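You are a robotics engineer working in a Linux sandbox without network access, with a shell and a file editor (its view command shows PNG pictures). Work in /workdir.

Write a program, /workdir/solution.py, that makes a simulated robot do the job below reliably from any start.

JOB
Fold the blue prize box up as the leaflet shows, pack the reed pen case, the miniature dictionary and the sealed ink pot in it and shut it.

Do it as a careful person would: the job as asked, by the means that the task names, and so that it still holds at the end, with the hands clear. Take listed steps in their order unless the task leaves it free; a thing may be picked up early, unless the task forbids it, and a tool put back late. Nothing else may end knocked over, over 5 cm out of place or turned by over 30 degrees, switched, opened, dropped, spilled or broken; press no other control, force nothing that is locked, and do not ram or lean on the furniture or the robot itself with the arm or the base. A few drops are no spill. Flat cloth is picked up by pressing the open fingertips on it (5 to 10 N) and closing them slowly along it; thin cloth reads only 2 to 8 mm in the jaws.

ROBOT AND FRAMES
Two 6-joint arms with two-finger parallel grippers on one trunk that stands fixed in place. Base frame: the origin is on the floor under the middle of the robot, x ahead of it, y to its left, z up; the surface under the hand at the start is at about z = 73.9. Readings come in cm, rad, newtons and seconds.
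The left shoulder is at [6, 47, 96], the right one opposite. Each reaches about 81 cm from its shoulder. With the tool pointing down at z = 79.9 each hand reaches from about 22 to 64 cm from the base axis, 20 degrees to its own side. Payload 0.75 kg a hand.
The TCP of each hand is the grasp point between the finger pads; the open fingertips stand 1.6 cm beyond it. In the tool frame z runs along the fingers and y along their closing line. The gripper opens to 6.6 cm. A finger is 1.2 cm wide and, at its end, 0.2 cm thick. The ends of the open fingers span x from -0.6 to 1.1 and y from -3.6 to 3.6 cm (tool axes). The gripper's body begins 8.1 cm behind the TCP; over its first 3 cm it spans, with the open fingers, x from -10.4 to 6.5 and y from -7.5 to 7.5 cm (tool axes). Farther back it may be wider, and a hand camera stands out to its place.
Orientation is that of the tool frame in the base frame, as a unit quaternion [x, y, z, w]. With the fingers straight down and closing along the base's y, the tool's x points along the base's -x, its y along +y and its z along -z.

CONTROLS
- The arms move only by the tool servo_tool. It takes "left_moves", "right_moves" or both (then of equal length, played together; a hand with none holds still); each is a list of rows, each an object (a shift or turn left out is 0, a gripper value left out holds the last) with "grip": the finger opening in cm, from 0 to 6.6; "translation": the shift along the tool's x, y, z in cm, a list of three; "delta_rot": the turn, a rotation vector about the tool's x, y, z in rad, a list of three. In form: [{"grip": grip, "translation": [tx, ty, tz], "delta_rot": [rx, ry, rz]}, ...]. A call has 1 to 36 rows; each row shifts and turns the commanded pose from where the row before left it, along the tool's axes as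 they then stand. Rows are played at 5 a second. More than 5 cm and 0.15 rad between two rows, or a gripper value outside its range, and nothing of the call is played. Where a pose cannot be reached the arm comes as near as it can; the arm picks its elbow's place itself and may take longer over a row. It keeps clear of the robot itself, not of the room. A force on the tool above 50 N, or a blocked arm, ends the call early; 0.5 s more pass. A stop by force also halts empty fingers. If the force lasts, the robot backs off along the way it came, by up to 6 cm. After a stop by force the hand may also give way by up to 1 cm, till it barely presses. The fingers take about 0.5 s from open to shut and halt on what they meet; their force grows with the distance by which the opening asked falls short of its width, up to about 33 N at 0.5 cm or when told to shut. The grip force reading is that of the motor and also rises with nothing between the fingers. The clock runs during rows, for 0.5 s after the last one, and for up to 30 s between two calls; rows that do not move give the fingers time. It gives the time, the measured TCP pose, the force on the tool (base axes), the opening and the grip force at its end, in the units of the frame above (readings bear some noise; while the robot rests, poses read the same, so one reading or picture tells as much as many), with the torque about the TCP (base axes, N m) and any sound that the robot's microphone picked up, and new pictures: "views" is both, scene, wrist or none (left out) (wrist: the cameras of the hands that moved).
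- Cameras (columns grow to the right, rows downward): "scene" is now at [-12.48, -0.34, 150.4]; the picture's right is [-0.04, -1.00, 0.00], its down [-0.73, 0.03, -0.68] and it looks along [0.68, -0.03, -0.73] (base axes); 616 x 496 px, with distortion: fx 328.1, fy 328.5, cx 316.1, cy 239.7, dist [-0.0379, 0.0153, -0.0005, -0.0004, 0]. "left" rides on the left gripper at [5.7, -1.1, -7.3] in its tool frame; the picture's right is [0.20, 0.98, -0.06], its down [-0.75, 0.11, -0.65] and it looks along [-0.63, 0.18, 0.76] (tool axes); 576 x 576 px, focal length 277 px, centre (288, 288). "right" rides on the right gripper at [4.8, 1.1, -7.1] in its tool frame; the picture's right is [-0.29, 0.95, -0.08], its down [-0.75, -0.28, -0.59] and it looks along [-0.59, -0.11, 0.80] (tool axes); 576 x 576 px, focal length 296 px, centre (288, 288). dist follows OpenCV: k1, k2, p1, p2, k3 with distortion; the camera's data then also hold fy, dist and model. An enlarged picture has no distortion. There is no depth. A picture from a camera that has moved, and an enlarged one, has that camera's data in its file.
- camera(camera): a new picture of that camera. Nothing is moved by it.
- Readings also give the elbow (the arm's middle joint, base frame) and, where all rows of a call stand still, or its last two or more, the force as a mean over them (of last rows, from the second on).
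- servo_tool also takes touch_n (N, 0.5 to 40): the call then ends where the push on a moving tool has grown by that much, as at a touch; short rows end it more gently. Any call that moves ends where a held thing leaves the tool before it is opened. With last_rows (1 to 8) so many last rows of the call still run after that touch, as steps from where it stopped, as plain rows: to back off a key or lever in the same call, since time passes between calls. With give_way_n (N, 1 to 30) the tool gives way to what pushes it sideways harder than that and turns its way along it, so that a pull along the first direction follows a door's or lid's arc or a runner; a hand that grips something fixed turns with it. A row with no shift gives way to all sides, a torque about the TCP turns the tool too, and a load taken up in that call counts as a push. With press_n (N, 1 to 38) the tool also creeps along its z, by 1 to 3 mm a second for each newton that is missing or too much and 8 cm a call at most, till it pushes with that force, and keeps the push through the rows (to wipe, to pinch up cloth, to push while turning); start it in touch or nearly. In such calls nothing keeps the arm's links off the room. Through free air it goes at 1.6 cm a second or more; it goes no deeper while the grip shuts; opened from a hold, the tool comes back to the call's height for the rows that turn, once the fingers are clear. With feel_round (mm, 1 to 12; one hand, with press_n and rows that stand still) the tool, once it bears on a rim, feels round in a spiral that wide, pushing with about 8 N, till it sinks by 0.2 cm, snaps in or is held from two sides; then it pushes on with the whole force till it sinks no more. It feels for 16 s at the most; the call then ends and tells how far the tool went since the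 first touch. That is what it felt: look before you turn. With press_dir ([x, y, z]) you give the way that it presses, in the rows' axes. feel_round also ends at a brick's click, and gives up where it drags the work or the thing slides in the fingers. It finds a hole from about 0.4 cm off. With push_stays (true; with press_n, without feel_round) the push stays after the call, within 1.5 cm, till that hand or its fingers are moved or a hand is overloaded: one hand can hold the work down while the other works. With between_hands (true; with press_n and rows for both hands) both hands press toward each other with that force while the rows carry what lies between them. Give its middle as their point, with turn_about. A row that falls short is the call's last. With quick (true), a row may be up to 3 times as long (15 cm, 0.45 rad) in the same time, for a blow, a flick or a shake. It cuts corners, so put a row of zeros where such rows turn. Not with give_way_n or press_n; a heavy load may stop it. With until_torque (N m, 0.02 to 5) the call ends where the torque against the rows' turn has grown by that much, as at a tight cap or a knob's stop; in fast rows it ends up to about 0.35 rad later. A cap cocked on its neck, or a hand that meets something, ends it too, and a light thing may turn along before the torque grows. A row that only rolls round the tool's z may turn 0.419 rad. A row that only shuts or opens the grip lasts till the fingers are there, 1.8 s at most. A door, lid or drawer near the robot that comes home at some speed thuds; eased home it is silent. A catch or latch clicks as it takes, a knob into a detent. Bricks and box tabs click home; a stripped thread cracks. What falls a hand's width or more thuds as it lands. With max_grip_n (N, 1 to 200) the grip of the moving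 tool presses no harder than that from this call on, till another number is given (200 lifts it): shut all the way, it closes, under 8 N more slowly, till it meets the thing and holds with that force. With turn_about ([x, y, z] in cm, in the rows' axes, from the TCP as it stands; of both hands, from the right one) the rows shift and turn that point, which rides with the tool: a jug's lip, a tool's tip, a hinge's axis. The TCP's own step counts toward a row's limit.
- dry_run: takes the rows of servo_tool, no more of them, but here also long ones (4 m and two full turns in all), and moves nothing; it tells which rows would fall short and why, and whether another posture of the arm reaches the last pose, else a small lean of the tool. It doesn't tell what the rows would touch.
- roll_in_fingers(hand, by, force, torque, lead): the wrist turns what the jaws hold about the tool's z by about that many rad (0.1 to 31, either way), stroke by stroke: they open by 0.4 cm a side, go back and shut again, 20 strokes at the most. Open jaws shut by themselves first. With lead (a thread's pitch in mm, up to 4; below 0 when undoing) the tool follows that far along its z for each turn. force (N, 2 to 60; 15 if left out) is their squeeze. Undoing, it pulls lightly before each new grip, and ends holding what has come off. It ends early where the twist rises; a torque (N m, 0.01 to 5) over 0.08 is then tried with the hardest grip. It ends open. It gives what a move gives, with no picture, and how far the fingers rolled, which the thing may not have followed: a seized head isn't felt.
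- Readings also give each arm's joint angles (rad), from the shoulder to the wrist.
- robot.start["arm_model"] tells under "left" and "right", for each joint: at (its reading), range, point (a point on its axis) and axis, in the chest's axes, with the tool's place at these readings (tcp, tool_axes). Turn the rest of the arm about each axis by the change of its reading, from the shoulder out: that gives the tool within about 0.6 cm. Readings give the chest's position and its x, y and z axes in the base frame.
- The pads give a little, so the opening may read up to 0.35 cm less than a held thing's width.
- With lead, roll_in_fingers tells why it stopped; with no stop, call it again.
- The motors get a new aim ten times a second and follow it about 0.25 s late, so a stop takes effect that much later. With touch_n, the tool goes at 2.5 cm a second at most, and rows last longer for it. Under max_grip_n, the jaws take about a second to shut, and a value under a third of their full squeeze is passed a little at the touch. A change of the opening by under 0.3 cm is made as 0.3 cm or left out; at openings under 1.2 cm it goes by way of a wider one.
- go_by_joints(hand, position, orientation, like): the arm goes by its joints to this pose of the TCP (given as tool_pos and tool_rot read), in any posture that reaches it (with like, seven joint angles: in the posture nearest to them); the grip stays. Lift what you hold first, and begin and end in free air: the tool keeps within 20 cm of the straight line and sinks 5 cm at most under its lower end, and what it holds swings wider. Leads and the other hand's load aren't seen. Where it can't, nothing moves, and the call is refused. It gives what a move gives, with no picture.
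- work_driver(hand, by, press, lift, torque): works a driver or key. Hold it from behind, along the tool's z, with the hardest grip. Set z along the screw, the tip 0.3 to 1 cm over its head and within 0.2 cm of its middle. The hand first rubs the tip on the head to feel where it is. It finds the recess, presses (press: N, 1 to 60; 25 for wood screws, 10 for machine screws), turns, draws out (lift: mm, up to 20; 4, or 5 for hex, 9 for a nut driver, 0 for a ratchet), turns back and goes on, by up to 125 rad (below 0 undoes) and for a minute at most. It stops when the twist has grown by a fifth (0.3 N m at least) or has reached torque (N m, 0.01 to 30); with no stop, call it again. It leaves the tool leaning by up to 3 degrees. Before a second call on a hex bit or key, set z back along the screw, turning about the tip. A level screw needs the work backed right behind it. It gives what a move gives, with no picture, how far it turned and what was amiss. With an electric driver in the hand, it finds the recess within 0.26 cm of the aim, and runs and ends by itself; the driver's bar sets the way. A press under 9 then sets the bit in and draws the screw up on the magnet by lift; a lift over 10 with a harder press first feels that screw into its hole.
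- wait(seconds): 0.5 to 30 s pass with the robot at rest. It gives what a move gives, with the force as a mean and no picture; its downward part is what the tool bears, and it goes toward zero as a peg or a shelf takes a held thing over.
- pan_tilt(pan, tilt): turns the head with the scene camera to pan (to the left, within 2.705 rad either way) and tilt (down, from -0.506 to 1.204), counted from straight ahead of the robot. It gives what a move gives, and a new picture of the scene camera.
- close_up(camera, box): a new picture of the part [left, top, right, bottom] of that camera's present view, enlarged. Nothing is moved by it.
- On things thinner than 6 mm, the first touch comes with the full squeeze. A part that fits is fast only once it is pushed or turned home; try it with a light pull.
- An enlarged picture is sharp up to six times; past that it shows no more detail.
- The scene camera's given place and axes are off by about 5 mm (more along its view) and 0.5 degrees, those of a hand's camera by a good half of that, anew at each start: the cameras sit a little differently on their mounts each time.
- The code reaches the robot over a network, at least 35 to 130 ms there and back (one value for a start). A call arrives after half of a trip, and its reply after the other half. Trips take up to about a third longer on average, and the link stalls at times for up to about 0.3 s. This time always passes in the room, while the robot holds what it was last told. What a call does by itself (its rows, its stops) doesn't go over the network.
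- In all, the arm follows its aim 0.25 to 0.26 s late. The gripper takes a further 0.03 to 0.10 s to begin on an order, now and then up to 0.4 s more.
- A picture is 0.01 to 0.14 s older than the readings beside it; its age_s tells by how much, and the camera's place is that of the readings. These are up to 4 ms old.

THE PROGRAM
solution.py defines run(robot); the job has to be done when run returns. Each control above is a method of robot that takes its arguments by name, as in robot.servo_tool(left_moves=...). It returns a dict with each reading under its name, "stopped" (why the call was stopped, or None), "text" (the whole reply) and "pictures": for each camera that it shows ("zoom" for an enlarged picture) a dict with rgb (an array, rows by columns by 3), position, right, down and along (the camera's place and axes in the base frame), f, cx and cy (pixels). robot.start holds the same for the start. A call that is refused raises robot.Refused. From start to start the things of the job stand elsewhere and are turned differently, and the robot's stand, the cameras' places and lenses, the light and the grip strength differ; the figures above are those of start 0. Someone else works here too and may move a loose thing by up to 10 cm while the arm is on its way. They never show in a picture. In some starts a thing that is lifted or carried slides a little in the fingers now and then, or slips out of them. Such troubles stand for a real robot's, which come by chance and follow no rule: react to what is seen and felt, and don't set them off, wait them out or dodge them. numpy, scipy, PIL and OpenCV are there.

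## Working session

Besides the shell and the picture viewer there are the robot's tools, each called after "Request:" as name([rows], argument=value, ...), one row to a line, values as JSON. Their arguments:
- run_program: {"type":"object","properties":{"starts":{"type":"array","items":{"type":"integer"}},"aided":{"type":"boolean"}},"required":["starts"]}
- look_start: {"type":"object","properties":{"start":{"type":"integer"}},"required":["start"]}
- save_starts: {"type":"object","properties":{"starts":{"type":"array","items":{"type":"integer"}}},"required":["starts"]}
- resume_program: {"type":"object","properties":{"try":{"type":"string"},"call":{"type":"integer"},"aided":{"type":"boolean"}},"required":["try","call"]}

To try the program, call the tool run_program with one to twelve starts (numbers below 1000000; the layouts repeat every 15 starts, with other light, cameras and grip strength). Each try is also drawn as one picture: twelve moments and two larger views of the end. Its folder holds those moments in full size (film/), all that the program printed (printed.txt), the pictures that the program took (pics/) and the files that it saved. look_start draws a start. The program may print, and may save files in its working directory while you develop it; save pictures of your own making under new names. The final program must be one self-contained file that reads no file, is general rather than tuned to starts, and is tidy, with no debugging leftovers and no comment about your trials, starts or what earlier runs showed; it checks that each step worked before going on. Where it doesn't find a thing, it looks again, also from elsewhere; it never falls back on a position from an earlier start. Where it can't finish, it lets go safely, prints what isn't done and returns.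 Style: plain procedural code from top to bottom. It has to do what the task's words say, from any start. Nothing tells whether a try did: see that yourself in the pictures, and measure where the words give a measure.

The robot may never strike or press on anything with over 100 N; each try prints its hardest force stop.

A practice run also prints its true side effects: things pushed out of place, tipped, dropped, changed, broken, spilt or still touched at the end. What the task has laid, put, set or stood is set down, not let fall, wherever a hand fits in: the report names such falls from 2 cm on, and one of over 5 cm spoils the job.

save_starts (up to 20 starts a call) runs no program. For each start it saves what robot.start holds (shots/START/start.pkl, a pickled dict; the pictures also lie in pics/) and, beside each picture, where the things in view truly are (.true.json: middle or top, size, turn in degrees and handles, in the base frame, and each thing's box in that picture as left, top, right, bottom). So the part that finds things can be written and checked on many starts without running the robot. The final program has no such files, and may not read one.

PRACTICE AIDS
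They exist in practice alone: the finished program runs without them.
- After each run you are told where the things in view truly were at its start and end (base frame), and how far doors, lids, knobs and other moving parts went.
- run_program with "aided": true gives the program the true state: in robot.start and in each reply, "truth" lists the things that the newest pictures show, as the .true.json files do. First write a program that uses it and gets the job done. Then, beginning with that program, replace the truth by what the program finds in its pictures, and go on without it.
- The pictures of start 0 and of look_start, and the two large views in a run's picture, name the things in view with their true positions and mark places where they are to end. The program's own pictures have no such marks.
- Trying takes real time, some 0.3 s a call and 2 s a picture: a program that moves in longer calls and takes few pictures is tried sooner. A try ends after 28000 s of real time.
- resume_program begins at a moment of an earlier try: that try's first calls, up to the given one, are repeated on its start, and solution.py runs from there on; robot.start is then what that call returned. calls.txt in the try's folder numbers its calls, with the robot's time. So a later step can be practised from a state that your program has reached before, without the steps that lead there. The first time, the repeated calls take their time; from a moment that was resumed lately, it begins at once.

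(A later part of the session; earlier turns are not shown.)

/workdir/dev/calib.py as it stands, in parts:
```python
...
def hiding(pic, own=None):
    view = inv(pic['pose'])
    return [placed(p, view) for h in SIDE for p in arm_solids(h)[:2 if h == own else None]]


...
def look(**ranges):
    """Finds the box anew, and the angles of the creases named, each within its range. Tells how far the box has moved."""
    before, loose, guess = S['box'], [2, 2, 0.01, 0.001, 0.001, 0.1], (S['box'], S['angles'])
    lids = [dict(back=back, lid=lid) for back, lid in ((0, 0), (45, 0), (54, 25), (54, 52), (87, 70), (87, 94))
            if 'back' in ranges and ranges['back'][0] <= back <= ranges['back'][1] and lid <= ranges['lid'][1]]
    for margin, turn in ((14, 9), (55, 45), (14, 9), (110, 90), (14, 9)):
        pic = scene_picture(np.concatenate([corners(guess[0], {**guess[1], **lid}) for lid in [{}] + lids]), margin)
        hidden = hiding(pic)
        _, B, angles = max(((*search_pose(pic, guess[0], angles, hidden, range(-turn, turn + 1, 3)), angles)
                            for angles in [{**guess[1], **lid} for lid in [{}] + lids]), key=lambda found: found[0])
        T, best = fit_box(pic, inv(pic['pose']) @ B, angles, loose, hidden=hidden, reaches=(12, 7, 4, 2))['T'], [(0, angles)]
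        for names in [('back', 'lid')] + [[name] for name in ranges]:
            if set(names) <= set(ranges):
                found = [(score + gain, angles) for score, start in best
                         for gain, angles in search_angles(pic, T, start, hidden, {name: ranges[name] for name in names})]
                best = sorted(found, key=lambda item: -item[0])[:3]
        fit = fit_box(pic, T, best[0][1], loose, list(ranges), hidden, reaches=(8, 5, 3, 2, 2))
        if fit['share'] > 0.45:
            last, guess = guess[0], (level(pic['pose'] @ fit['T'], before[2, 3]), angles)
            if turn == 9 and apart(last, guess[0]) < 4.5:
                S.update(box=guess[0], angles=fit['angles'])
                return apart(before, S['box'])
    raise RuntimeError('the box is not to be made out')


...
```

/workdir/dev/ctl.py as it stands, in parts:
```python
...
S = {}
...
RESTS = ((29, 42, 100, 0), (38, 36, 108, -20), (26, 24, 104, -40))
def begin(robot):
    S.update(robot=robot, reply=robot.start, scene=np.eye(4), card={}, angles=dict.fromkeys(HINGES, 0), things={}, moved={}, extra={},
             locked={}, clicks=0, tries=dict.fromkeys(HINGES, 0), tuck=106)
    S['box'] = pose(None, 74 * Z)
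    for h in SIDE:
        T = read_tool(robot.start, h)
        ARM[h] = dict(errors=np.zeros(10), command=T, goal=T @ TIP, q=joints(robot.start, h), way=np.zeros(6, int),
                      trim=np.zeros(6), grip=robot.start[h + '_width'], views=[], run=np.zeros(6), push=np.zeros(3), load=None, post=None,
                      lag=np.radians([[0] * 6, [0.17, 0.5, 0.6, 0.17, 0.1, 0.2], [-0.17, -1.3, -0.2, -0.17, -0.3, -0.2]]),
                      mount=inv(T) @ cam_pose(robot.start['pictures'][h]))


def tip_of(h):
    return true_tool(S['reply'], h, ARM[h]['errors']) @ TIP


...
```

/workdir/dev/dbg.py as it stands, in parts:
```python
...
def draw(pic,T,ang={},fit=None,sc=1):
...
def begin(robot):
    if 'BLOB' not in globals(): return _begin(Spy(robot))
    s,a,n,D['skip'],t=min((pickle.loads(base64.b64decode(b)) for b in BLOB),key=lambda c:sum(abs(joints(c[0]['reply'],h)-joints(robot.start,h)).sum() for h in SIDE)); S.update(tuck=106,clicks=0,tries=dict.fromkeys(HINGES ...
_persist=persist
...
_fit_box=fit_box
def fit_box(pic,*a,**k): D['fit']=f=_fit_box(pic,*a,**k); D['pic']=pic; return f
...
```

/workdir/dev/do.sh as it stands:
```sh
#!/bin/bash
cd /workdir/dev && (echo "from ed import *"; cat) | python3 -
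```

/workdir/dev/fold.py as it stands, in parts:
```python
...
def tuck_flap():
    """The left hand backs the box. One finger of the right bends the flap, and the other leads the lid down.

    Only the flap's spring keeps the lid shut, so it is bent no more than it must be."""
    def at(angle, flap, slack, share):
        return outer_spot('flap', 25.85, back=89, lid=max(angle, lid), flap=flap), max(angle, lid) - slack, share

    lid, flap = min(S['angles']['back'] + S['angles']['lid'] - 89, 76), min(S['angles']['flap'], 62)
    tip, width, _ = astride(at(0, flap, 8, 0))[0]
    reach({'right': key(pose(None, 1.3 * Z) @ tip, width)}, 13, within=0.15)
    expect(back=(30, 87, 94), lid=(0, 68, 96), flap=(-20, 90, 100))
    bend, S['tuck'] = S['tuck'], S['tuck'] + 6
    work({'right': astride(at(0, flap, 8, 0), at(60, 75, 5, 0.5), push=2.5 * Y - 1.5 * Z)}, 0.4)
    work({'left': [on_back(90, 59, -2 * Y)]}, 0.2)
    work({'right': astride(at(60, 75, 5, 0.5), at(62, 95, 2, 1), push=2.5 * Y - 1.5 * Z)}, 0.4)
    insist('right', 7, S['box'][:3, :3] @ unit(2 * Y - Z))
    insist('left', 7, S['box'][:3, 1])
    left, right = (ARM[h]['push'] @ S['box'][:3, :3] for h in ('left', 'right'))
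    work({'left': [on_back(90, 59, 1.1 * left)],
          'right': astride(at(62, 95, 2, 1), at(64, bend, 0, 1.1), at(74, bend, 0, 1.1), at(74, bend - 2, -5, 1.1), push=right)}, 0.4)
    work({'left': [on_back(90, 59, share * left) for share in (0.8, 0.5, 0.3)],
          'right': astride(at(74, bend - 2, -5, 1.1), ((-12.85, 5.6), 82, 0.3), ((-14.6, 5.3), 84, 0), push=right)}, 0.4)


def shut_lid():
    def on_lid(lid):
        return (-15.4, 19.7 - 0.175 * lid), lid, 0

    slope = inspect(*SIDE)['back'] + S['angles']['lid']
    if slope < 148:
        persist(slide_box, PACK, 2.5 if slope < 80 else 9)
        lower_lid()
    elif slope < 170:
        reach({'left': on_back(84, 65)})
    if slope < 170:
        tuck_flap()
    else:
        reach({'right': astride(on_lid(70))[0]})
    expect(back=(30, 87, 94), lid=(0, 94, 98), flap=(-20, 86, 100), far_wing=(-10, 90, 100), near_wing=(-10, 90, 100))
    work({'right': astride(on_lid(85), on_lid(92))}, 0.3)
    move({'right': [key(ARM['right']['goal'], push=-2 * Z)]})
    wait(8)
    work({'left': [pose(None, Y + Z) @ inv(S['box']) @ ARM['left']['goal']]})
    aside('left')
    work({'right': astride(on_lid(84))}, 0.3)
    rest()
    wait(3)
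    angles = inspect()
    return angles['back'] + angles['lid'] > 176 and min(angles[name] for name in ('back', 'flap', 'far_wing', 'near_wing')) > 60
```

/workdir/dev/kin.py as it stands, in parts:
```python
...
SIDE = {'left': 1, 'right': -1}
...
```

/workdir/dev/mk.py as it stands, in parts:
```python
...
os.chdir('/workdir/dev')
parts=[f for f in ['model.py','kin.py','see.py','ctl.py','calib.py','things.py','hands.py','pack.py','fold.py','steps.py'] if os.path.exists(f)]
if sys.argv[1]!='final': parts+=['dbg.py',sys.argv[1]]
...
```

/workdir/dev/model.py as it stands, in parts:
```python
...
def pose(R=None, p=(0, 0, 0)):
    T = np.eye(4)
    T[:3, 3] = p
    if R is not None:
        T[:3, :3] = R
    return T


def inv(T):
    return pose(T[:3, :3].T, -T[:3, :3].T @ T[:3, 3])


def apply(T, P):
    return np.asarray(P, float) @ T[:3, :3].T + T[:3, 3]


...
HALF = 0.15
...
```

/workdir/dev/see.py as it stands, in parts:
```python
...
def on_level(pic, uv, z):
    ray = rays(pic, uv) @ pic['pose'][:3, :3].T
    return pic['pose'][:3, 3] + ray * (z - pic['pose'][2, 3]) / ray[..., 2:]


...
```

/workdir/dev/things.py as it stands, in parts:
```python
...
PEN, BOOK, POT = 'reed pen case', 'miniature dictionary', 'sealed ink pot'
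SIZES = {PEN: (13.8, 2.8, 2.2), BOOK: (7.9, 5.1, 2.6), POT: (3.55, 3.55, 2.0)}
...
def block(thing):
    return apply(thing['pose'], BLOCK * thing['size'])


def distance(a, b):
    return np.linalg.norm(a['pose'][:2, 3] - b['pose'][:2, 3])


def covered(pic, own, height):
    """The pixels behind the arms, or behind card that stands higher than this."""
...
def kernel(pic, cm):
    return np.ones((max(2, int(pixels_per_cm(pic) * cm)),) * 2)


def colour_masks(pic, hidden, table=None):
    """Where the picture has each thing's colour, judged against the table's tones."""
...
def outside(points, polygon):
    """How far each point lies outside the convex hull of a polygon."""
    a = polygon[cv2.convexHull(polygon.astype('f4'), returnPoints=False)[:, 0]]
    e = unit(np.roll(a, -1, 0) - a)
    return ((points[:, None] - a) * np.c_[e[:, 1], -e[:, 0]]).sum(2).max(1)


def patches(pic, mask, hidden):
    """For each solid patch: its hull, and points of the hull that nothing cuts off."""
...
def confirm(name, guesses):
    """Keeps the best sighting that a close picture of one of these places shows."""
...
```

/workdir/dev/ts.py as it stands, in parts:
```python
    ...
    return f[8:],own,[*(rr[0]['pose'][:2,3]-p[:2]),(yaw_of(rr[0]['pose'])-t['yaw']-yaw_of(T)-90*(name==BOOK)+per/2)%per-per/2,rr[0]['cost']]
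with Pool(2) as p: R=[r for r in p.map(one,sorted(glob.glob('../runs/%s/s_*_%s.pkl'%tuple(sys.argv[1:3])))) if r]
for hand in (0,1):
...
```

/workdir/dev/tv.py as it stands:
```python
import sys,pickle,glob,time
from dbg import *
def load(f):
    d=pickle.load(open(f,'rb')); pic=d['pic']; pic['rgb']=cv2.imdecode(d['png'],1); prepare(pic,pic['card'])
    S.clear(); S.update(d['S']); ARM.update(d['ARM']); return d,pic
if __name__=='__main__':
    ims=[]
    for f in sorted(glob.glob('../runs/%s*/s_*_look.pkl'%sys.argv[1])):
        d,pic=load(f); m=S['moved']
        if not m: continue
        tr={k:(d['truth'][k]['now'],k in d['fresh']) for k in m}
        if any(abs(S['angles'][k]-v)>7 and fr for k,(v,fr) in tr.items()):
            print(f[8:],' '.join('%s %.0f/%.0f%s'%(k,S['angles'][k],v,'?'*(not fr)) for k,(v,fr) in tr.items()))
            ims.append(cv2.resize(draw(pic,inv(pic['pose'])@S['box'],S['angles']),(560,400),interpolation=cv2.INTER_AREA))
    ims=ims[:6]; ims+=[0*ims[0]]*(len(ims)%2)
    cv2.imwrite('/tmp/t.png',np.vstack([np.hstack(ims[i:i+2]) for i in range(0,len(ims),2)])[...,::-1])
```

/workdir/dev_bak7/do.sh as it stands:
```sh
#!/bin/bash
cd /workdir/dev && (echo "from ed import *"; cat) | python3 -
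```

View /tmp/t.png

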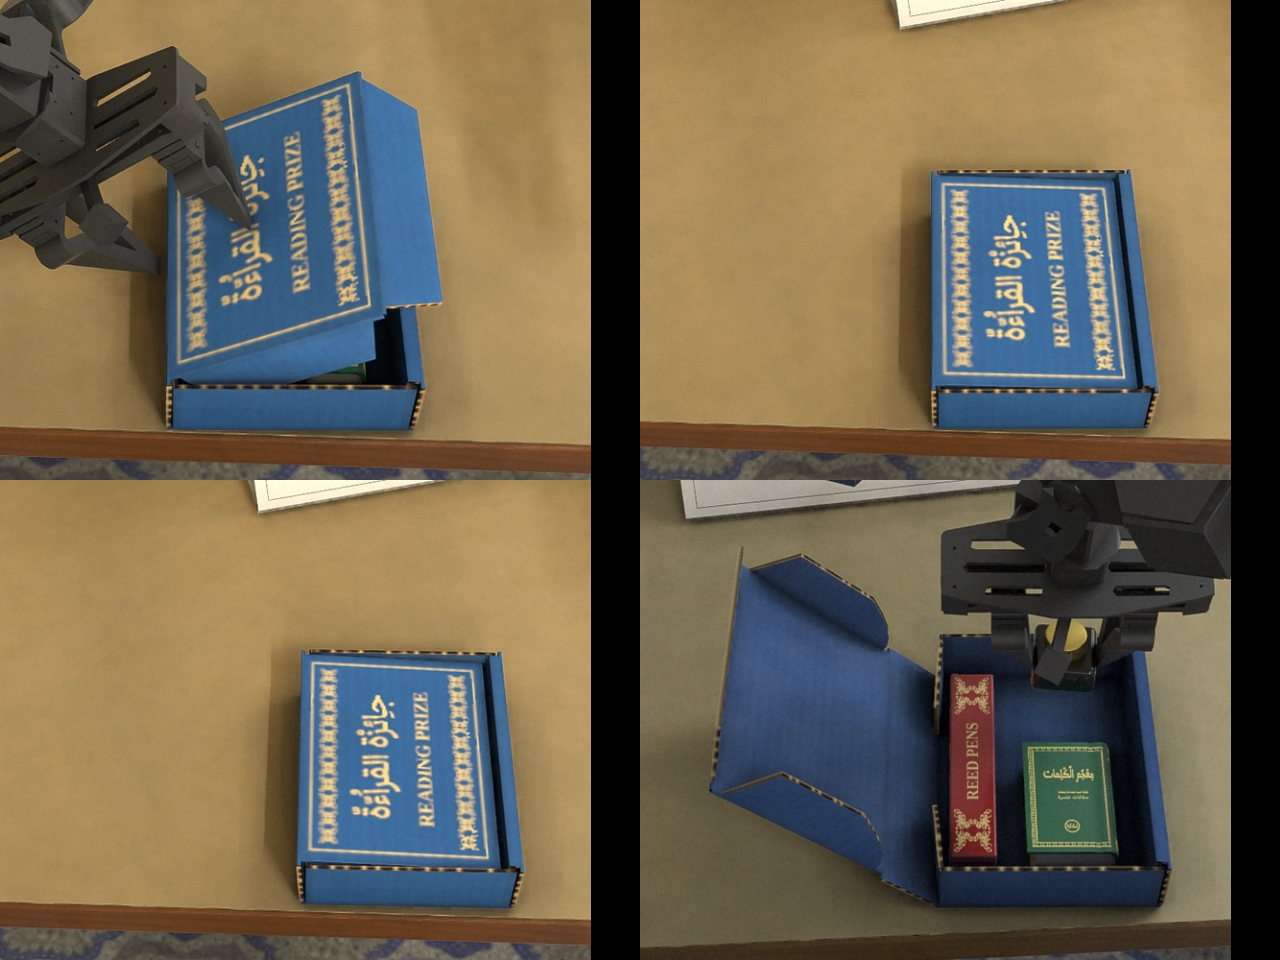

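```bash
cd /workdir/dev && cat pack.py things.py; cat > /tmp/f.py <<'E'
import sys; sys.path.insert(0,'/workdir/dev')
from tv import *
import calib,dbg
ims=[]
for f in sys.argv[1:]:
    d,pic=load(glob.glob('/workdir/runs/'+f+'*look.pkl')[0])
    fit=dbg._fit_box(pic,inv(pic['pose'])@S['box'],S['angles'],[2,2,.01,.001,.001,.1],[],hiding(pic),(8,5,3,2,2))
    print(fit['share'],pic['card'],{k:(round(v),d['truth'][k]['now']) for k,v in S['angles'].items()})
    ims.append(cv2.resize(draw(pic,fit['T'],fit['angles'],fit),(620,500),interpolation=cv2.INTER_AREA))
cv2.imwrite('/tmp/t.png',np.hstack(ims)[...,::-1])
E
python3 /tmp/f.py 098_start81/s_50 098_start81/s_53
```

```text
from hands import *
# ---------------------------------------------------------------- moving the things

WORK, PACK = (39.3, -9), (39.5, -5.5)
FREE = [(24, -25), (37, -33), (44, -33), (56, -26), (56, 19), (45, 27), (24, 27)]
SPOTS = {PEN: (0, 4.15), BOOK: (-2.6, -1.25), POT: (4.7, -1.4)}


def in_box(name):
    return (abs(apply(inv(S['box']), S['things'][name]['pose'][:3, 3])[:2]) < [8.6, 6.6]).all()


def grasp_pose(h, name):
    """Fingers across the thing's width, leaning along its length as far as the arm's reach needs."""
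    thing, period = S['things'][name], 90 if name == POT else 180
    p = thing['pose'][:3, 3]
    outward = yaw_of(S['box']) if in_box(name) else np.degrees(np.arctan2(*(p - shoulder(h))[1::-1]))
    heading = outward + (yaw_of(thing['pose']) - outward + period / 2) % period - period / 2
    thing['pose'] = pose(rz(np.radians(heading)), p)
    tip = pose(aim(heading, np.interp(p[0], [52, 59], [14, 25])), p + Z)
    return leaned(h, leaned(h, tip, tip[:3, 1]), margin=0.3)


def pick(h, name):
    """Goes over the thing, takes its exact place from the hand's camera and grips it."""
    for _ in range(4):
        tip = grasp_pose(h, name)
        travel({h: key(tip @ pose(None, -6 * Z), 6.6)}, within=0.4)
        thing = S['things'][name]
        seen = [t for t in sightings(hand_picture(h), name, h) if t['cost'] < 120 and distance(t, thing) < 3]
        if not seen:
            raise RuntimeError('it is no longer there')
        S['things'][name] = seen[0]
        if distance(seen[0], thing) < 1.2:
            break
    tip, width = grasp_pose(h, name), S['things'][name]['size'][1]
    move({h: [key(tip @ pose(None, -3.5 * Z), min(width + (1.2 if in_box(name) else 2.6), 6.6))]}, step=1, within=0.15)
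    move({h: [tip]}, step=0.6, within=0.2)
    move({h: [key(tip, 0)] * 8}, max_grip_n=15)
    if abs(width_of(h) - width) > 0.9 or np.linalg.norm(gap(tip, tip_of(h))[:3]) > 0.8:
        raise RuntimeError('the grip has missed')
    ARM[h]['load'] = tip
    return tip


def carry_height(name, target):
    """How high the fingertips must be for the thing to pass over all that lies on its way."""
    thing, F = S['things'][name], np.array(list(frames(S['angles']).values()))[RIM_PANEL]
    rims = apply(S['box'], np.einsum('nij,nj->ni', F[:, :3, :3], RIM_POINT) + F[:, :3, 3])
    points = np.concatenate([rims] + [block(t) + 1.5 * Z for other, t in S['things'].items() if other != name])
    near = outside(points[:, :2], np.r_[block(thing), block(dict(thing, pose=target))][:, :2]) < 4.5
    return max([0.5, *(points[near, 2] - S['box'][2, 3])]) + 2.1


def put(name, h, spot, packing):
    """Carries a thing to a pose on the table, or in the box's frame, and sets it down there."""
    tip = pick(h, name)
    in_hand = inv(S['things'][name]['pose']) @ tip
    target = S['box'] @ spot if packing else spot
    height = carry_height(name, target)
    move({h: [raised(tip, height)]}, step=1)
    move({h: [raised(target @ in_hand, height)]}, step=1.5, within=0.4)
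    if packing:
        if look() > 3:
            raise RuntimeError('the box has moved')
        target = S['box'] @ spot
        move({h: [raised(target @ in_hand, 6.3)]}, step=1.2, within=0.15)
    if width_of(h) < 1.5:
        raise RuntimeError('it has slipped out')
    down = pose(None, -0.15 * Z) @ target @ in_hand
    move({h: [down]}, step=0.4)
    if tip_of(h)[2, 3] > down[2, 3] + 0.8:
        raise RuntimeError('it does not go down there')
    ARM[h]['load'], S['things'][name]['pose'] = None, target
    move({h: [key(down, min(width_of(h) + 0.9, 6.6))] * 4 + [raised(down, 7)]}, step=0.8, max_grip_n=200)


def in_the_way(points):
    fingers = apply(S['box'], [(u, v, 0) for u in (-2, 2) for v in (-19, 30)])
    return outside(points[:, :2], np.r_[FREE, corners(S['box'], S['angles'])[:, :2], fingers[:, :2]])


def parking_spot(name, h):
    """The nearest bare place on the table that is clear of the work and within easy reach."""
    thing, z = S['things'][name], S['box'][2, 3] - HALF
    xs, ys, pic = np.arange(24, 62, 0.5), np.arange(10, 54, 0.5) * SIDE[h], side_picture(h)
    grid = np.stack(np.meshgrid(xs, ys, indexing='ij'), -1).reshape(-1, 2)
    table = colour_masks(pic, covered(pic, None, z + 1))['table'].astype('f4')
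    free = (top_view(pic, cv2.medianBlur(table, 3), z, xs, ys)[0].ravel() > 0.5) | (outside(grid, block(thing)[:, :2]) < 2.5)
    free &= in_the_way(grid) > 1.5
    low_camera = -grasp_pose(h, name)[2, 2] < cos(30)
    for other in set(S['things']) - {name}:
        points = block(S['things'][other])
        free &= outside(grid, np.r_[points, points + 8 * low_camera * X][:, :2]) > 3
    shape = np.ones((2 * np.ceil(thing['size'][:2]) + 3).astype(int))
    fits = cv2.erode(free.reshape(len(xs), -1).astype('u1'), shape, borderValue=0).ravel() > 0
    if not fits.any():
        raise RuntimeError('there is no room for it')
    cost = np.linalg.norm(grid - thing['pose'][:2, 3], axis=1) + 3 * np.maximum(abs(grid[:, 0] - 47) - 5, 0)
    return pose(None, [*grid[fits][cost[fits].argmin()], z])


def nearer_hand(name):
    return 'left' if (name == PEN if in_box(name) else S['things'][name]['pose'][1, 3] > 0) else 'right'


def make_room(name):
    """Sets a thing aside if it lies where the blank or the hands have to go, or at the end of the arm's reach."""
    def is_clear():
        h = nearer_hand(name)
        return in_the_way(block(S['things'][name])).min() > 1 and -grasp_pose(h, name)[2, 2] > cos(26)

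    persist(find_things, name)
    if not is_clear():
        put(name, nearer_hand(name), parking_spot(name, nearer_hand(name)), False)
        persist(find_things, name)
    return is_clear()


def pack(name):
    def is_packed():
        u, v, _ = apply(inv(S['box']), block(S['things'][name])).T
        return abs(u).max() < 7.9 and -5.2 < v.min() and v.max() < 6.6

    persist(find_things, name)
    if not is_packed():
        look()
        persist(slide_box, PACK)
        put(name, nearer_hand(name), pose(None, (*SPOTS[name], HALF)), True)
        persist(find_things, name)
        look()
    return is_packed()


from calib import *
# ---------------------------------------------------------------- finding the things
# A thing is a block: its pose has x along its length and the origin in the middle of its underside.

PEN, BOOK, POT = 'reed pen case', 'miniature dictionary', 'sealed ink pot'
SIZES = {PEN: (13.8, 2.8, 2.2), BOOK: (7.9, 5.1, 2.6), POT: (3.55, 3.55, 2.0)}
BLOCK = np.array(ring(-0.5, 0.5, -0.5, 0.5, 0) + ring(-0.5, 0.5, -0.5, 0.5, 1))


def block(thing):
    return apply(thing['pose'], BLOCK * thing['size'])


def distance(a, b):
    return np.linalg.norm(a['pose'][:2, 3] - b['pose'][:2, 3])


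def covered(pic, own, height):
    """The pixels behind the arms, or behind card that stands higher than this."""
    uv, view = pixel_grid(pic, 4), inv(pic['pose'])
    ray = rays(pic, uv).reshape(-1, 3)
    depth, panel, _ = cast(box_solids(view @ S['box'], S['angles']), ray)
    high = (panel >= 0) & (apply(pic['pose'], ray * depth[:, None])[:, 2] > height)
    mask = (high | (cast(np.array(hiding(pic, own)), ray)[1] >= 0)).reshape(uv.shape[:2])
    return cv2.resize(cv2.dilate(mask.astype('u1'), np.ones((3, 3))), pic['rgb'].shape[1::-1]) > 0


def pixels_per_cm(pic):
    return pic['f'] / 1.2 / (pic['pose'][2, 3] - S['box'][2, 3])


def kernel(pic, cm):
    return np.ones((max(2, int(pixels_per_cm(pic) * cm)),) * 2)


def colour_masks(pic, hidden, table=None):
    """Where the picture has each thing's colour, judged against the table's tones."""
    log = np.log(pic['soft'] + 8)
    tones = np.stack([log[..., 0], log[..., 0] - log[..., 1], log[..., 2] - log[..., 1]], -1)
    if table is None:
        x, y, _ = on_level(pic, pixel_grid(pic, 1), S['box'][2, 3]).transpose(2, 0, 1)
        bare = ~hidden & (pic['blue'] < 0.3) & (abs(x - 46) < 17) & (abs(y) < 55)
        table = np.median(tones[bare if bare.any() else ~bare], 0)
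    pic['table'] = table
    light, red, blue = (tones - table).transpose(2, 0, 1)
    masks = {PEN: red > 0.35, BOOK: (red < -0.25) & (tones[..., 1:].sum(-1) < -0.27) & (tones[..., 2] < 0.06)}
    other = ~masks[PEN] & ~masks[BOOK] & (pic['blue'] < 0.6)
    masks[POT] = other & ((light < -0.85) | (light < -0.3) & (blue - red > 0.4))
    card = cv2.dilate(cv2.erode((pic['blue'] > 0.6).astype('u1'), kernel(pic, 1)), kernel(pic, 2))
    masks[POT] &= (card == 0) | binary_opening(masks[POT], kernel(pic, 0.55))
    masks['table'] = other & (light > -0.85) & (blue - red < 0.2)
    return {name: mask & ~hidden for name, mask in masks.items()}


def outside(points, polygon):
    """How far each point lies outside the convex hull of a polygon."""
    a = polygon[cv2.convexHull(polygon.astype('f4'), returnPoints=False)[:, 0]]
    e = unit(np.roll(a, -1, 0) - a)
    return ((points[:, None] - a) * np.c_[e[:, 1], -e[:, 0]]).sum(2).max(1)


def patches(pic, mask, hidden):
    """For each solid patch: its hull, and points of the hull that nothing cuts off."""
    mask = binary_opening(mask, kernel(pic, 0.09)).astype('u1')
    _, labels, stats, _ = cv2.connectedComponentsWithStats(cv2.dilate(mask, kernel(pic, 0.4)))
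    cut = cv2.dilate(hidden.astype('u1'), np.ones((7, 7)), borderValue=1)
    for i in 1 + np.flatnonzero(stats[1:, 4] > 2 * pixels_per_cm(pic) ** 2):
        pixels = cv2.findNonZero(mask * (labels == i))
        patch = cv2.convexHull(pixels)[:, 0]
        rim = cv2.findNonZero(cv2.polylines(0 * mask, [patch], True, 1) * (labels == i) * (1 - cut))
        if rim is not None and len(rim) > 20 and len(pixels) > 0.25 * cv2.contourArea(patch):
            yield patch, rim[np.linspace(0, len(rim) - 1, 80).astype(int), 0]


def fit_block(pic, patch, rim, T, size, loose):
    """Fits a block's pose and size (loose: their nine spreads) to a patch's outline."""
    view = inv(pic['pose'])
    unit_px = 0.12 * pic['f'] / (view @ T)[2, 3]

    def unpack(x):
        return T @ nudge(x * loose), size + (x * loose)[6:]

    def misfit(x):
        N, extent = unpack(x)
        far = outside(np.r_[rim, patch], project(pic, apply(view @ N, BLOCK * extent))) / unit_px
        return np.r_[far[:len(rim)], np.maximum(far[len(rim):], 0), 2 * x]

    result = least_squares(misfit, np.zeros(9), loss='soft_l1', f_scale=2, max_nfev=20, ftol=1e-3)
    return result.cost, *unpack(result.x)


def sightings(pic, name, own=None):
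    """What looks like the thing lying on the table or in the box, the best first."""
    size, z = np.array(SIZES[name]), S['box'][2, 3] - HALF
    hidden = covered(pic, own, z + size[2])
    masks, found = colour_masks(pic, hidden), []
    ground = (masks['table'] | hidden | (pic['blue'] > 0.5)).astype('f4')
    for patch, rim in patches(pic, masks[name], hidden):
        flat = on_level(pic, patch.astype(float), z + 0.6 * size[2])[:, :2].astype('f4')
        middle, _, turn = cv2.minAreaRect(flat)
        packed = (abs(apply(inv(S['box']), [*middle, z])[:2]) < [8.6, 6.6]).all()
        alone = sample(ground, rim[None] + unit(rim - patch.mean(0)) * np.ptp(patch, axis=0).min() * 0.3).mean()
        if 24 < middle[0] < 76 and abs(middle[1]) < 60 and 0.3 < cv2.contourArea(flat) / size[0] / size[1] < 3 and (packed or alone > (0.4 if name == BOOK else 0.6)):
            cost, T, extent = min((fit_block(pic, patch, rim, pose(rz(np.radians(turn + extra)), [*middle, z + 2 * HALF * packed]),
                                             size, np.r_[4, 4, 0.1, 0, 0, 1, size * 0.06]) for extra in (0, 45, 90)), key=lambda fit: fit[0])
            outline = cv2.convexHull(project(pic, apply(inv(pic['pose']) @ T, BLOCK * extent)).astype('i4'))
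            inside = cv2.fillConvexPoly(np.zeros(hidden.shape, 'u1'), outline, 1)
            foreign = sum((inside * masks[other]).sum() for other in {PEN, BOOK} - {name}) / (inside.sum() + 1)
            unseen = max(0.6 - cv2.contourArea(patch) / (cv2.contourArea(outline) + 1), 0)
            found.append(dict(pose=T, size=extent, cost=cost + 400 * (foreign + unseen) + 100 * (1 - alone) * (not packed)))
    return sorted(found, key=lambda thing: thing['cost'])


def confirm(name, guesses):
    """Keeps the best sighting that a close picture of one of these places shows."""
    found = []
    for i, guess in enumerate(guesses):
        if all(distance(guess, other) > 3 for other in guesses[:i]):
            found += [t for t in sightings(scene_picture([guess['pose'][:3, 3]]), name) if t['cost'] < 120 and distance(t, guess) < 6]
    if found:
        S['things'][name] = min(found, key=lambda thing: thing['cost'])
    return bool(found)


def side_picture(h):
    return scene_picture([[x, y * SIDE[h], S['box'][2, 3]] for x in (24, 75) for y in (-12, 58)])


def find_things(*names):
    """Looks for things where they last were, then all over the table, then with the hands elsewhere and their cameras."""
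    missing = list(names)
    for place in RESTS:
        rest(place=place)
        missing = [name for name in missing if name not in S['things'] or not confirm(name, [S['things'][name]])]
        if missing:
            pics = [(side_picture(h), None) for h in SIDE] + [(hand_picture(h), h) for h in SIDE if place != RESTS[0]]
            missing = [name for name in missing if not confirm(name, [t for pic, own in pics for t in sightings(pic, name, own)[:3]])]
        if not missing:
            return True
    return False


0.45525291828793774 0.30988547 {'front': (90, 89.4), 'top': (90, 80.4), 'inner': (90, 98.5), 'back': (45, 45.7), 'lid': (2, -0.1), 'flap': (55, 56.0), 'far': (90, 89.0), 'far_fe': (90, 89.5), 'far_be': (86, 86.6), 'far_wing': (93, 92.2), 'near': (90, 89.0), 'near_fe': (90, 89.5), 'near_be': (86, 85.6), 'near_wing': (95, 95.0)}
0.8158508158508159 0.30988547 {'front': (90, 89.4), 'top': (90, 80.4), 'inner': (90, 98.5), 'back': (43, 44.1), 'lid': (1, -0.1), 'flap': (55, 56.0), 'far': (90, 89.0), 'far_fe': (90, 89.5), 'far_be': (86, 86.5), 'far_wing': (92, 92.2), 'near': (90, 89.0), 'near_fe': (90, 89.5), 'near_be': (84, 85.5), 'near_wing': (95, 95.0)}
```

View /tmp/t.png

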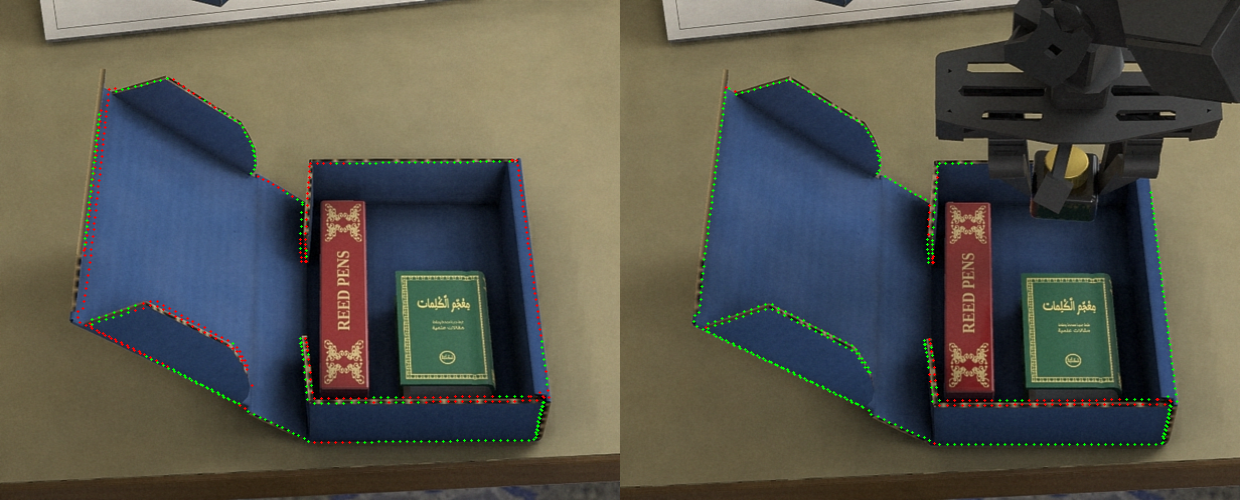

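```bash
cd /workdir/dev && cat tt.py ts.py; grep -h "see .* pot" ../runs/098_start81/log.txt | cut -c1-40; cat ../runs/098_*/log.txt ../runs/078_*/log.txt | grep -E "see .*(pot|case|dictionary)" | awk '{gsub(/[\[\],]/,"",$5); k=$3" "$4; a[k]=a[k]" "($5==""?"-":$5)} END{for(k in a){n=split(a[k],v," "); s=""; m=0; for(i=1;i<=n;i++){if(v[i]=="-")m++; else if(v[i]+0>45)s=s" "v[i]}; print k,"n="n,"none="m,">45:",s}}'; python3 tt.py $(ls ../runs/098_start81/s_*pot.pkl | tail -8 | head -6 | sed 's#../runs/##; s#.pkl##')
```

```text
# tt.py files... : draws masks and fits of sightings
import sys
from tv import *
def show(f):
    d,pic=load(f); name=[n for n in SIZES if n.endswith(f.split('_')[-1][:-4])][0]
    own=next((h for h in SIDE if np.linalg.norm(pic['pose'][:3,3]-tip_of(h)[:3,3])<15),None)
    rr=dbg._sightings(pic,name,own); hid=covered(pic,own,S['box'][2,3]+SIZES[name][2]); m=colour_masks(pic,hid)[name]
    im=pic['rgb'].copy(); e=m&~cv2.erode(m.astype('u1'),np.ones((3,3))).astype(bool); im[e]=[255,0,255]; im[hid]=im[hid]*.7
    for r in rr[:1]: cv2.polylines(im,[cv2.convexHull(project(pic,apply(inv(pic['pose'])@r['pose'],BLOCK*r['size'])).astype('f4')).astype('i4')],True,(255,255,0),1)
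    print(f.split('/')[-2:],own,[(int(r['cost']),r['pose'][:3,3].round(1),r['size'].round(1)) for r in rr[:2]])
    s=min(400/im.shape[1],320/im.shape[0]); im=cv2.resize(im,None,fx=s,fy=s,interpolation=cv2.INTER_AREA)
    c=np.zeros((320,400,3),'u1'); c[:im.shape[0],:im.shape[1]]=im[:320,:400]; return c
import dbg
ims=[show(glob.glob('/workdir/runs/'+f+'*.pkl')[0]) for f in sys.argv[1:]]
ims+=[0*ims[0]]*(-len(ims)%3)
cv2.imwrite('/tmp/t.png',np.vstack([np.hstack(ims[i:i+3]) for i in range(0,len(ims),3)])[...,::-1])
# ts.py RUNGLOB name : re-runs sightings offline on recorded close pictures
import sys
from tv import *
import dbg
from multiprocessing import Pool
def one(f):
    cv2.setNumThreads(1); d,pic=load(f); name=[n for n in SIZES if n.endswith(sys.argv[2])][0]
    own=next((h for h in SIDE if np.linalg.norm(pic['pose'][:3,3]-tip_of(h)[:3,3])<15),None)
    if name not in d['fresh'] or 'toff' not in S or (not own and pic['f']<1500): return None
    t=d['fresh'][name]; T=S['scene']@S['toff']; p=apply(T,t['centre']); rr=dbg._sightings(pic,name,own); per=90 if name==POT else 180
    bad=[(int(r['cost']),r['pose'][:2,3].round()) for r in rr if np.linalg.norm(r['pose'][:2,3]-p[:2])>=4 and r['cost']<150]; rr=[r for r in rr if np.linalg.norm(r['pose'][:2,3]-p[:2])<4]
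    if bad: print('FALSE',f[8:],own,bad)
    if not in_view(pic,project(pic,apply(inv(pic['pose']),p)),60): return None
    if not rr: return f[8:],own,[9,9,9,999]
    return f[8:],own,[*(rr[0]['pose'][:2,3]-p[:2]),(yaw_of(rr[0]['pose'])-t['yaw']-yaw_of(T)-90*(name==BOOK)+per/2)%per-per/2,rr[0]['cost']]
with Pool(2) as p: R=[r for r in p.map(one,sorted(glob.glob('../runs/%s/s_*_%s.pkl'%tuple(sys.argv[1:3])))) if r]
for hand in (0,1):
    A=np.array([r[2] for r in R if bool(r[1])==hand]); print('hand' if hand else 'scene',len(A),np.median(A,0),np.percentile(abs(A),90,axis=0))
for f,o,e in R:
    if np.hypot(*e[:2])>(.6 if o else 1) or abs(e[2])>7 or e[3]>85: print(f,o,np.round(e,1))
   see #36 scene pot [] 
   see #36 scene pot [101, 344, 1565] [ 
   see #37 scene pot [14] [ 55.5 -24.9] 
   see #38 scene pot [17] [ 55.5 -24.9] 
   see #39 scene pot [] 
   see #42 scene pot [15] [ 55.5 -24.9] 
   see #45 right pot [5] [ 55.6 -24.9] [
   see #63 scene pot [28] [ 42.2 -40. ] 
   see #500 scene pot [34] [ 42.2 -40.1]
   see #504 right pot [74] [ 42.2 -40. ]
   see #524 scene pot [35] [ 41.6 -39.6]
   see #528 right pot [102] [ 41.6 -39.5
   see #547 scene pot [62] [45.7 -7.6] [
   see #549 scene pot [57] [45.7 -7.6] [
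   see #552 right pot [91] [45.1 -7.8] [
   see #575 scene pot [45] [43.8 -7.9] [
left dictionary n=1 none=1 >45: 
scene pot n=159 none=30 >45:  66 70 69 50 54 55 67 68 114 155 61 101 62 57 46 55 321 432 52 102 653 90 86 87 62 57 50 609 53 1846 3808 49 67 199 66 71 136 50 50 135 55 124 109 137 55 126 130 51 112 179 59
left case n=19 none=0 >45: 
left pot n=3 none=2 >45:  1651
scene dictionary n=117 none=20 >45:  75 77 66 74 64 78 61 64 73 66 87 78 75 208 83 73 69 63
right dictionary n=25 none=6 >45:  85
scene case n=114 none=21 >45:  129
right pot n=34 none=1 >45:  81 67 74 102 91 67 77 172 60
['098_start81', 's_500_pot.pkl'] None [(34, array([ 42.2, -40.1,  74.4]), array([3.6, 3.5, 2.4]))]
['098_start81', 's_504_pot.pkl'] right [(74, array([ 42.2, -40. ,  74.4]), array([3.8, 3.6, 2.1]))]
['098_start81', 's_524_pot.pkl'] None [(35, array([ 41.6, -39.6,  74.4]), array([3.7, 3.5, 2.4]))]
['098_start81', 's_528_pot.pkl'] right [(102, array([ 41.6, -39.5,  74.4]), array([3.7, 3.8, 2.1]))]
['098_start81', 's_547_pot.pkl'] None [(62, array([45.7, -7.6, 74.7]), array([3.5, 3.3, 2. ]))]
['098_start81', 's_549_pot.pkl'] None [(57, array([45.7, -7.6, 74.7]), array([3.3, 3.5, 2. ]))]
```

View /tmp/t.png

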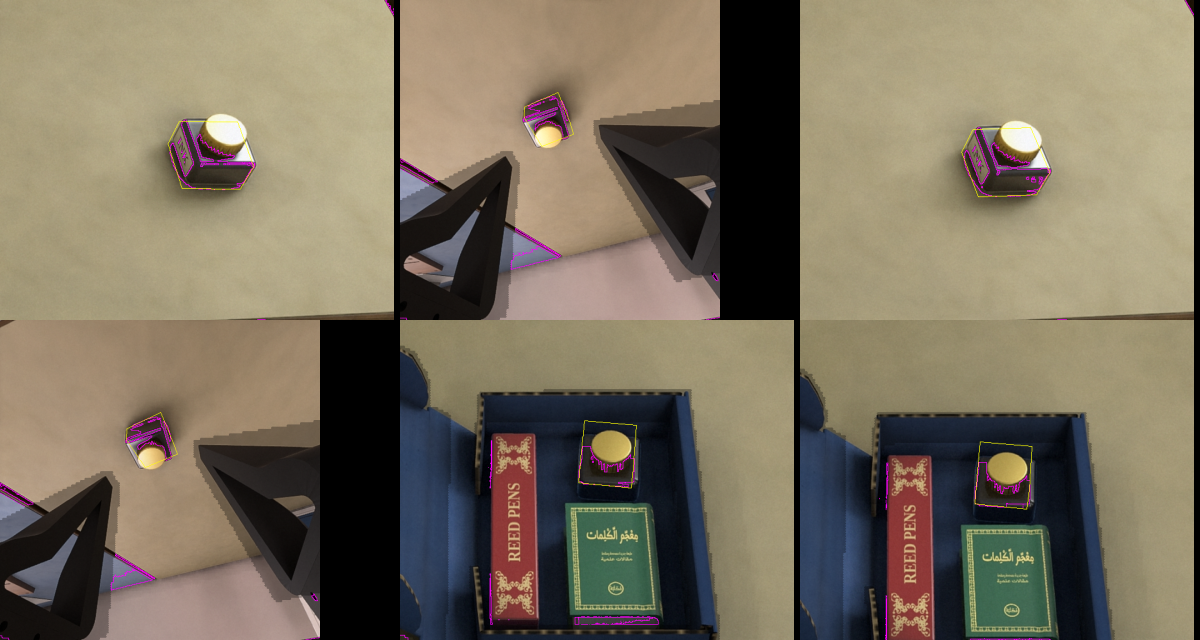

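```bash
cd /workdir && dev/do.sh <<'E'
sub('things.py','''def sightings(pic, name, own=None):''','''def packed_caps(pic, hidden):
    """In the box the glossy pot mirrors the blue card, so there it is known by its round golden cap."""
    red, green, blue = pic['soft'].transpose(2, 0, 1) + 8
    golden = binary_opening((green > 1.12 * blue) & (red > 0.9 * green) & (red < 1.6 * green) & (green > 60) | (green > 240), kernel(pic, 0.5))
    for patch, _ in patches(pic, golden & ~hidden, hidden):
        flat = on_level(pic, patch.astype(float), S['box'][2, 3] + 3.2)[:, :2].astype('f4')
        middle, sides, _ = cv2.minAreaRect(flat)
        u, v, _ = apply(inv(S['box']), [*middle, 0])
        if abs(u) < 7.5 and abs(v) < 5.5 and 1.7 < min(sides) and max(sides) < 3.3:
            yield dict(pose=S['box'] @ pose(None, (u, v, HALF)), size=np.array(SIZES[POT]), cost=10 * np.ptp(sides))


def sightings(pic, name, own=None):''')
sub('things.py',"masks, found = colour_masks(pic, hidden), []","masks, found = colour_masks(pic, hidden), list(packed_caps(pic, hidden)) if name == POT and S['locked'] else []")
sub('things.py','def confirm(name, guesses):','def confirm(name, guesses, doubt):')
sub('things.py',"if t['cost'] < 120 and distance(t, guess) < 6]","if t['cost'] < doubt and distance(t, guess) < 6]")
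sub('things.py',"for place in RESTS:","for place, doubt in zip(RESTS, (120, 150, 200)):")
sub('things.py',"confirm(name, [S['things'][name]])]","confirm(name, [S['things'][name]], 200)]")
sub('things.py',"sightings(pic, name, own)[:3]])]","sightings(pic, name, own)[:3]], doubt)]")
sub('pack.py',"""        if not seen:
            raise""","""        if not seen:
            missed, S['missed'] = S['missed'], thing
            if missed and distance(missed, thing) < 0.7:
                break  # the head's camera has found it in this very place once more
            raise""")
sub('pack.py',"t['cost'] < 120 and distance(t, thing) < 3","t['cost'] < 150 and distance(t, thing) < 3")
sub('pack.py',"abs(u).max() < 7.9 and","abs(u).max() < 8.2 and")
sub('ctl.py',"tuck=106)","tuck=106, missed=None)")
sub('dbg.py',"tuck=106,","tuck=106,missed=None,")
sub('calib.py',"fit = fit_box(pic, T, best[0][1], loose, list(ranges), hidden,","creeping = ['back'] if angles['back'] > 20 and 'back' not in ranges else []\n        fit = fit_box(pic, T, best[0][1], loose, list(ranges) + creeping, hidden,")
sub('fold.py',"lid=(0, 68, 96)","lid=(25, 68, 96)")
sub('fold.py',"lid=(0, 94, 98)","lid=(25, 94, 98)")
sub('calib.py',"and lid <= ranges['lid'][1]]","and ranges['lid'][0] <= lid <= ranges['lid'][1]]")
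E
grep -n "expect(.*lid\|look(.*lid" dev/*.py | cut -c1-170; cd dev; python3 ts.py '0[79]8_*' pot 2>&1 | tail -30
```

```text
dev/fold.py:275:    expect(back=(0, 46, 80), lid=(0, 0, 40))
dev/fold.py:301:    expect(back=(30, 55, 94), lid=(0, 35, 96))
dev/fold.py:307:    look(lid=(44, 72), far_wing=(0, 100), near_wing=(0, 100))
dev/fold.py:331:    expect(back=(30, 87, 94), lid=(25, 68, 96), flap=(-20, 90, 100))
dev/fold.py:359:    expect(back=(30, 87, 94), lid=(25, 94, 98), flap=(-20, 86, 100), far_wing=(-10, 90, 100), near_wing=(-10, 90, 100))
FALSE 098_start81/s_552_pot.pkl right [(4, array([44., -2.]))]
scene 95 [-0.14  0.16 -0.04 18.56] [ 0.36  0.29  2.22 61.27]
hand 34 [-0.11  0.06 -0.59 21.2 ] [ 0.56  0.29  5.22 80.52]
078_start61/s_046_pot.pkl None [-0.3  0.5  1.7 86.6]
078_start61/s_050_pot.pkl None [-0.3  0.5  0.6 87.8]
078_start66/s_045_pot.pkl right [ -0.5   0.3  -2.5 172.3]
078_start70/s_583_pot.pkl right [  9   9   9 999]
098_start77/s_059_pot.pkl right [-0.7  0.1 -2.8 42.6]
098_start77/s_496_pot.pkl right [-0.6  0.2 -1.  67.8]
098_start81/s_528_pot.pkl right [ -0.2   0.3   6.5 102.3]
098_start81/s_575_pot.pkl None [ 0.2 -0.1  7.4  1.8]
```

```bash
cd /workdir && dev/do.sh <<'E'
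sub('things.py',"""        if abs(u) < 7.5 and abs(v) < 5.5 and 1.7 < min(sides) and max(sides) < 3.3:
""","""        gilding = any(outside(np.array([middle]), block(S['things'][name])[:, :2])[0] < 0 for name in (PEN, BOOK))
        if abs(u) < 7.5 and abs(v) < 5.5 and 1.7 < min(sides) and max(sides) < 3.3 and not gilding:
""")
E
cd dev; cat > /tmp/g.py <<'E'
import sys; sys.path.insert(0,'/workdir/dev')
from tv import *
import things
for f in sorted(glob.glob('../runs/0[6-9]*/s_[3-9]*_pot.pkl')):
    d=pickle.load(open(f,'rb')); t=d['fresh'].get(POT)
    if not t or abs(t['centre'][1]+7)>5 or 'toff' not in d['S']: continue
    d,pic=load(f); p=apply(S['scene']@S['toff'],t['centre'])
    own=next((h for h in SIDE if np.linalg.norm(pic['pose'][:3,3]-tip_of(h)[:3,3])<15),None)
    print(f[8:11],f[17:25],own or '',[(int(c['cost']),(c['pose'][:2,3]-p[:2]).round(1).tolist()) for c in packed_caps(pic,covered(pic,own,S['box'][2,3]+2))],end='; ')
E
python3 /tmp/g.py; cd ..; cat dev/e4.py; ls runs/098_start79/ck_06*
```

```text
065 31/s_495  [(1, [-0.0, -0.0])]; 065 36/s_489  [(0, [0.2, -0.1])]; 065 37/s_511  [(2, [0.1, -0.0])]; 065 41/s_479  [(0, [-0.0, 0.1])]; 065 42/s_544  [(0, [0.1, -0.1])]; 065 43/s_551  [(0, [0.3, -0.1])]; 068 48/s_603  [(1, [0.3, -0.0])]; 068 59/s_539  [(1, [0.3, 0.0])]; 078 61/s_524  [(2, [0.0, -0.1])]; 078 62/s_531  [(1, [0.2, -0.1])]; 078 70/s_566  [(1, [-0.1, -0.0])]; 078 70/s_568  [(2, [-0.2, -0.1])]; 078 70/s_569  [(0, [-0.0, -0.0])]; 078 70/s_571  [(2, [-0.1, -0.0])]; 078 70/s_574  [(0, [-0.0, -0.0])]; 078 70/s_576  [(2, [-0.2, -0.1])]; 078 70/s_577  [(0, [-0.0, -0.1])]; 078 70/s_579  [(1, [-0.0, -0.0])]; 078 70/s_583 right []; 078 70/s_584  [(1, [-0.0, -0.0])]; 078 70/s_585  []; 078 70/s_588 right [(0, [0.0, -0.1])]; 078 70/s_590 right [(0, [0.0,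 -0.1])]; 078 70/s_608  [(0, [-0.0, -0.0])]; 098 73/s_506  [(1, [0.2, -0.0])]; 098 75/s_523  [(1, [0.1, -0.1])]; 098 76/s_486  [(0, [0.1, -0.1])]; 098 77/s_514  [(0, [0.3, -0.1])]; 098 78/s_545  [(1, [0.2, -0.1])]; 098 79/s_563  [(1, [-0.1, 0.0])]; 098 80/s_470  [(1, [-0.0, -0.1])]; 098 81/s_547  [(1, [0.3, -0.1])]; 098 81/s_549  [(0, [0.2, -0.1])]; 098 81/s_552 right [(0, [0.3, -0.2])]; 098 81/s_575  [(1, [0.2, -0.1])]; 098 82/s_560  [(2, [0.1, -0.0])]; def bench_slide():
    sgn=-1
    for lean,grip,force in ((18,0,7),(29,0,7),(34,0,7),(39,0,7),(34,3,7),(39,3,7),(39,6.6,4),(25,3,7)):
        def at(u,z,f=0): return key(pose(aim(90,lean,180),(u,1,z+.8*sin(lean)-.15)),grip,-f*Z)
        reach({'right':at(0,1.5)},within=.4); B=S['box'].copy()
        work({'right':[at(0,.6),at(0,.25,force),at(0,.25,force)]},.6); a=tip_of('right')
        work({'right':[at(3*sgn,.25,force)]},.6); b=tip_of('right'); F=S['reply']['right_wrist_force']
        move({'right':[key(b),key(pose(None,2*Z)@b)]},.6)
        inspect(*SIDE); log('BENCH',lean,grip,force,'z %.2f'%(a[2,3]-B[2,3]),'tip',gap(b,a)[:2].round(1),'box',gap(S['box'],B)[:2].round(1),F); sgn=-sgn
    raise SystemExit
def slide_blank(t): bench_slide()
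runs/098_start79/ck_06_53.pkl
```

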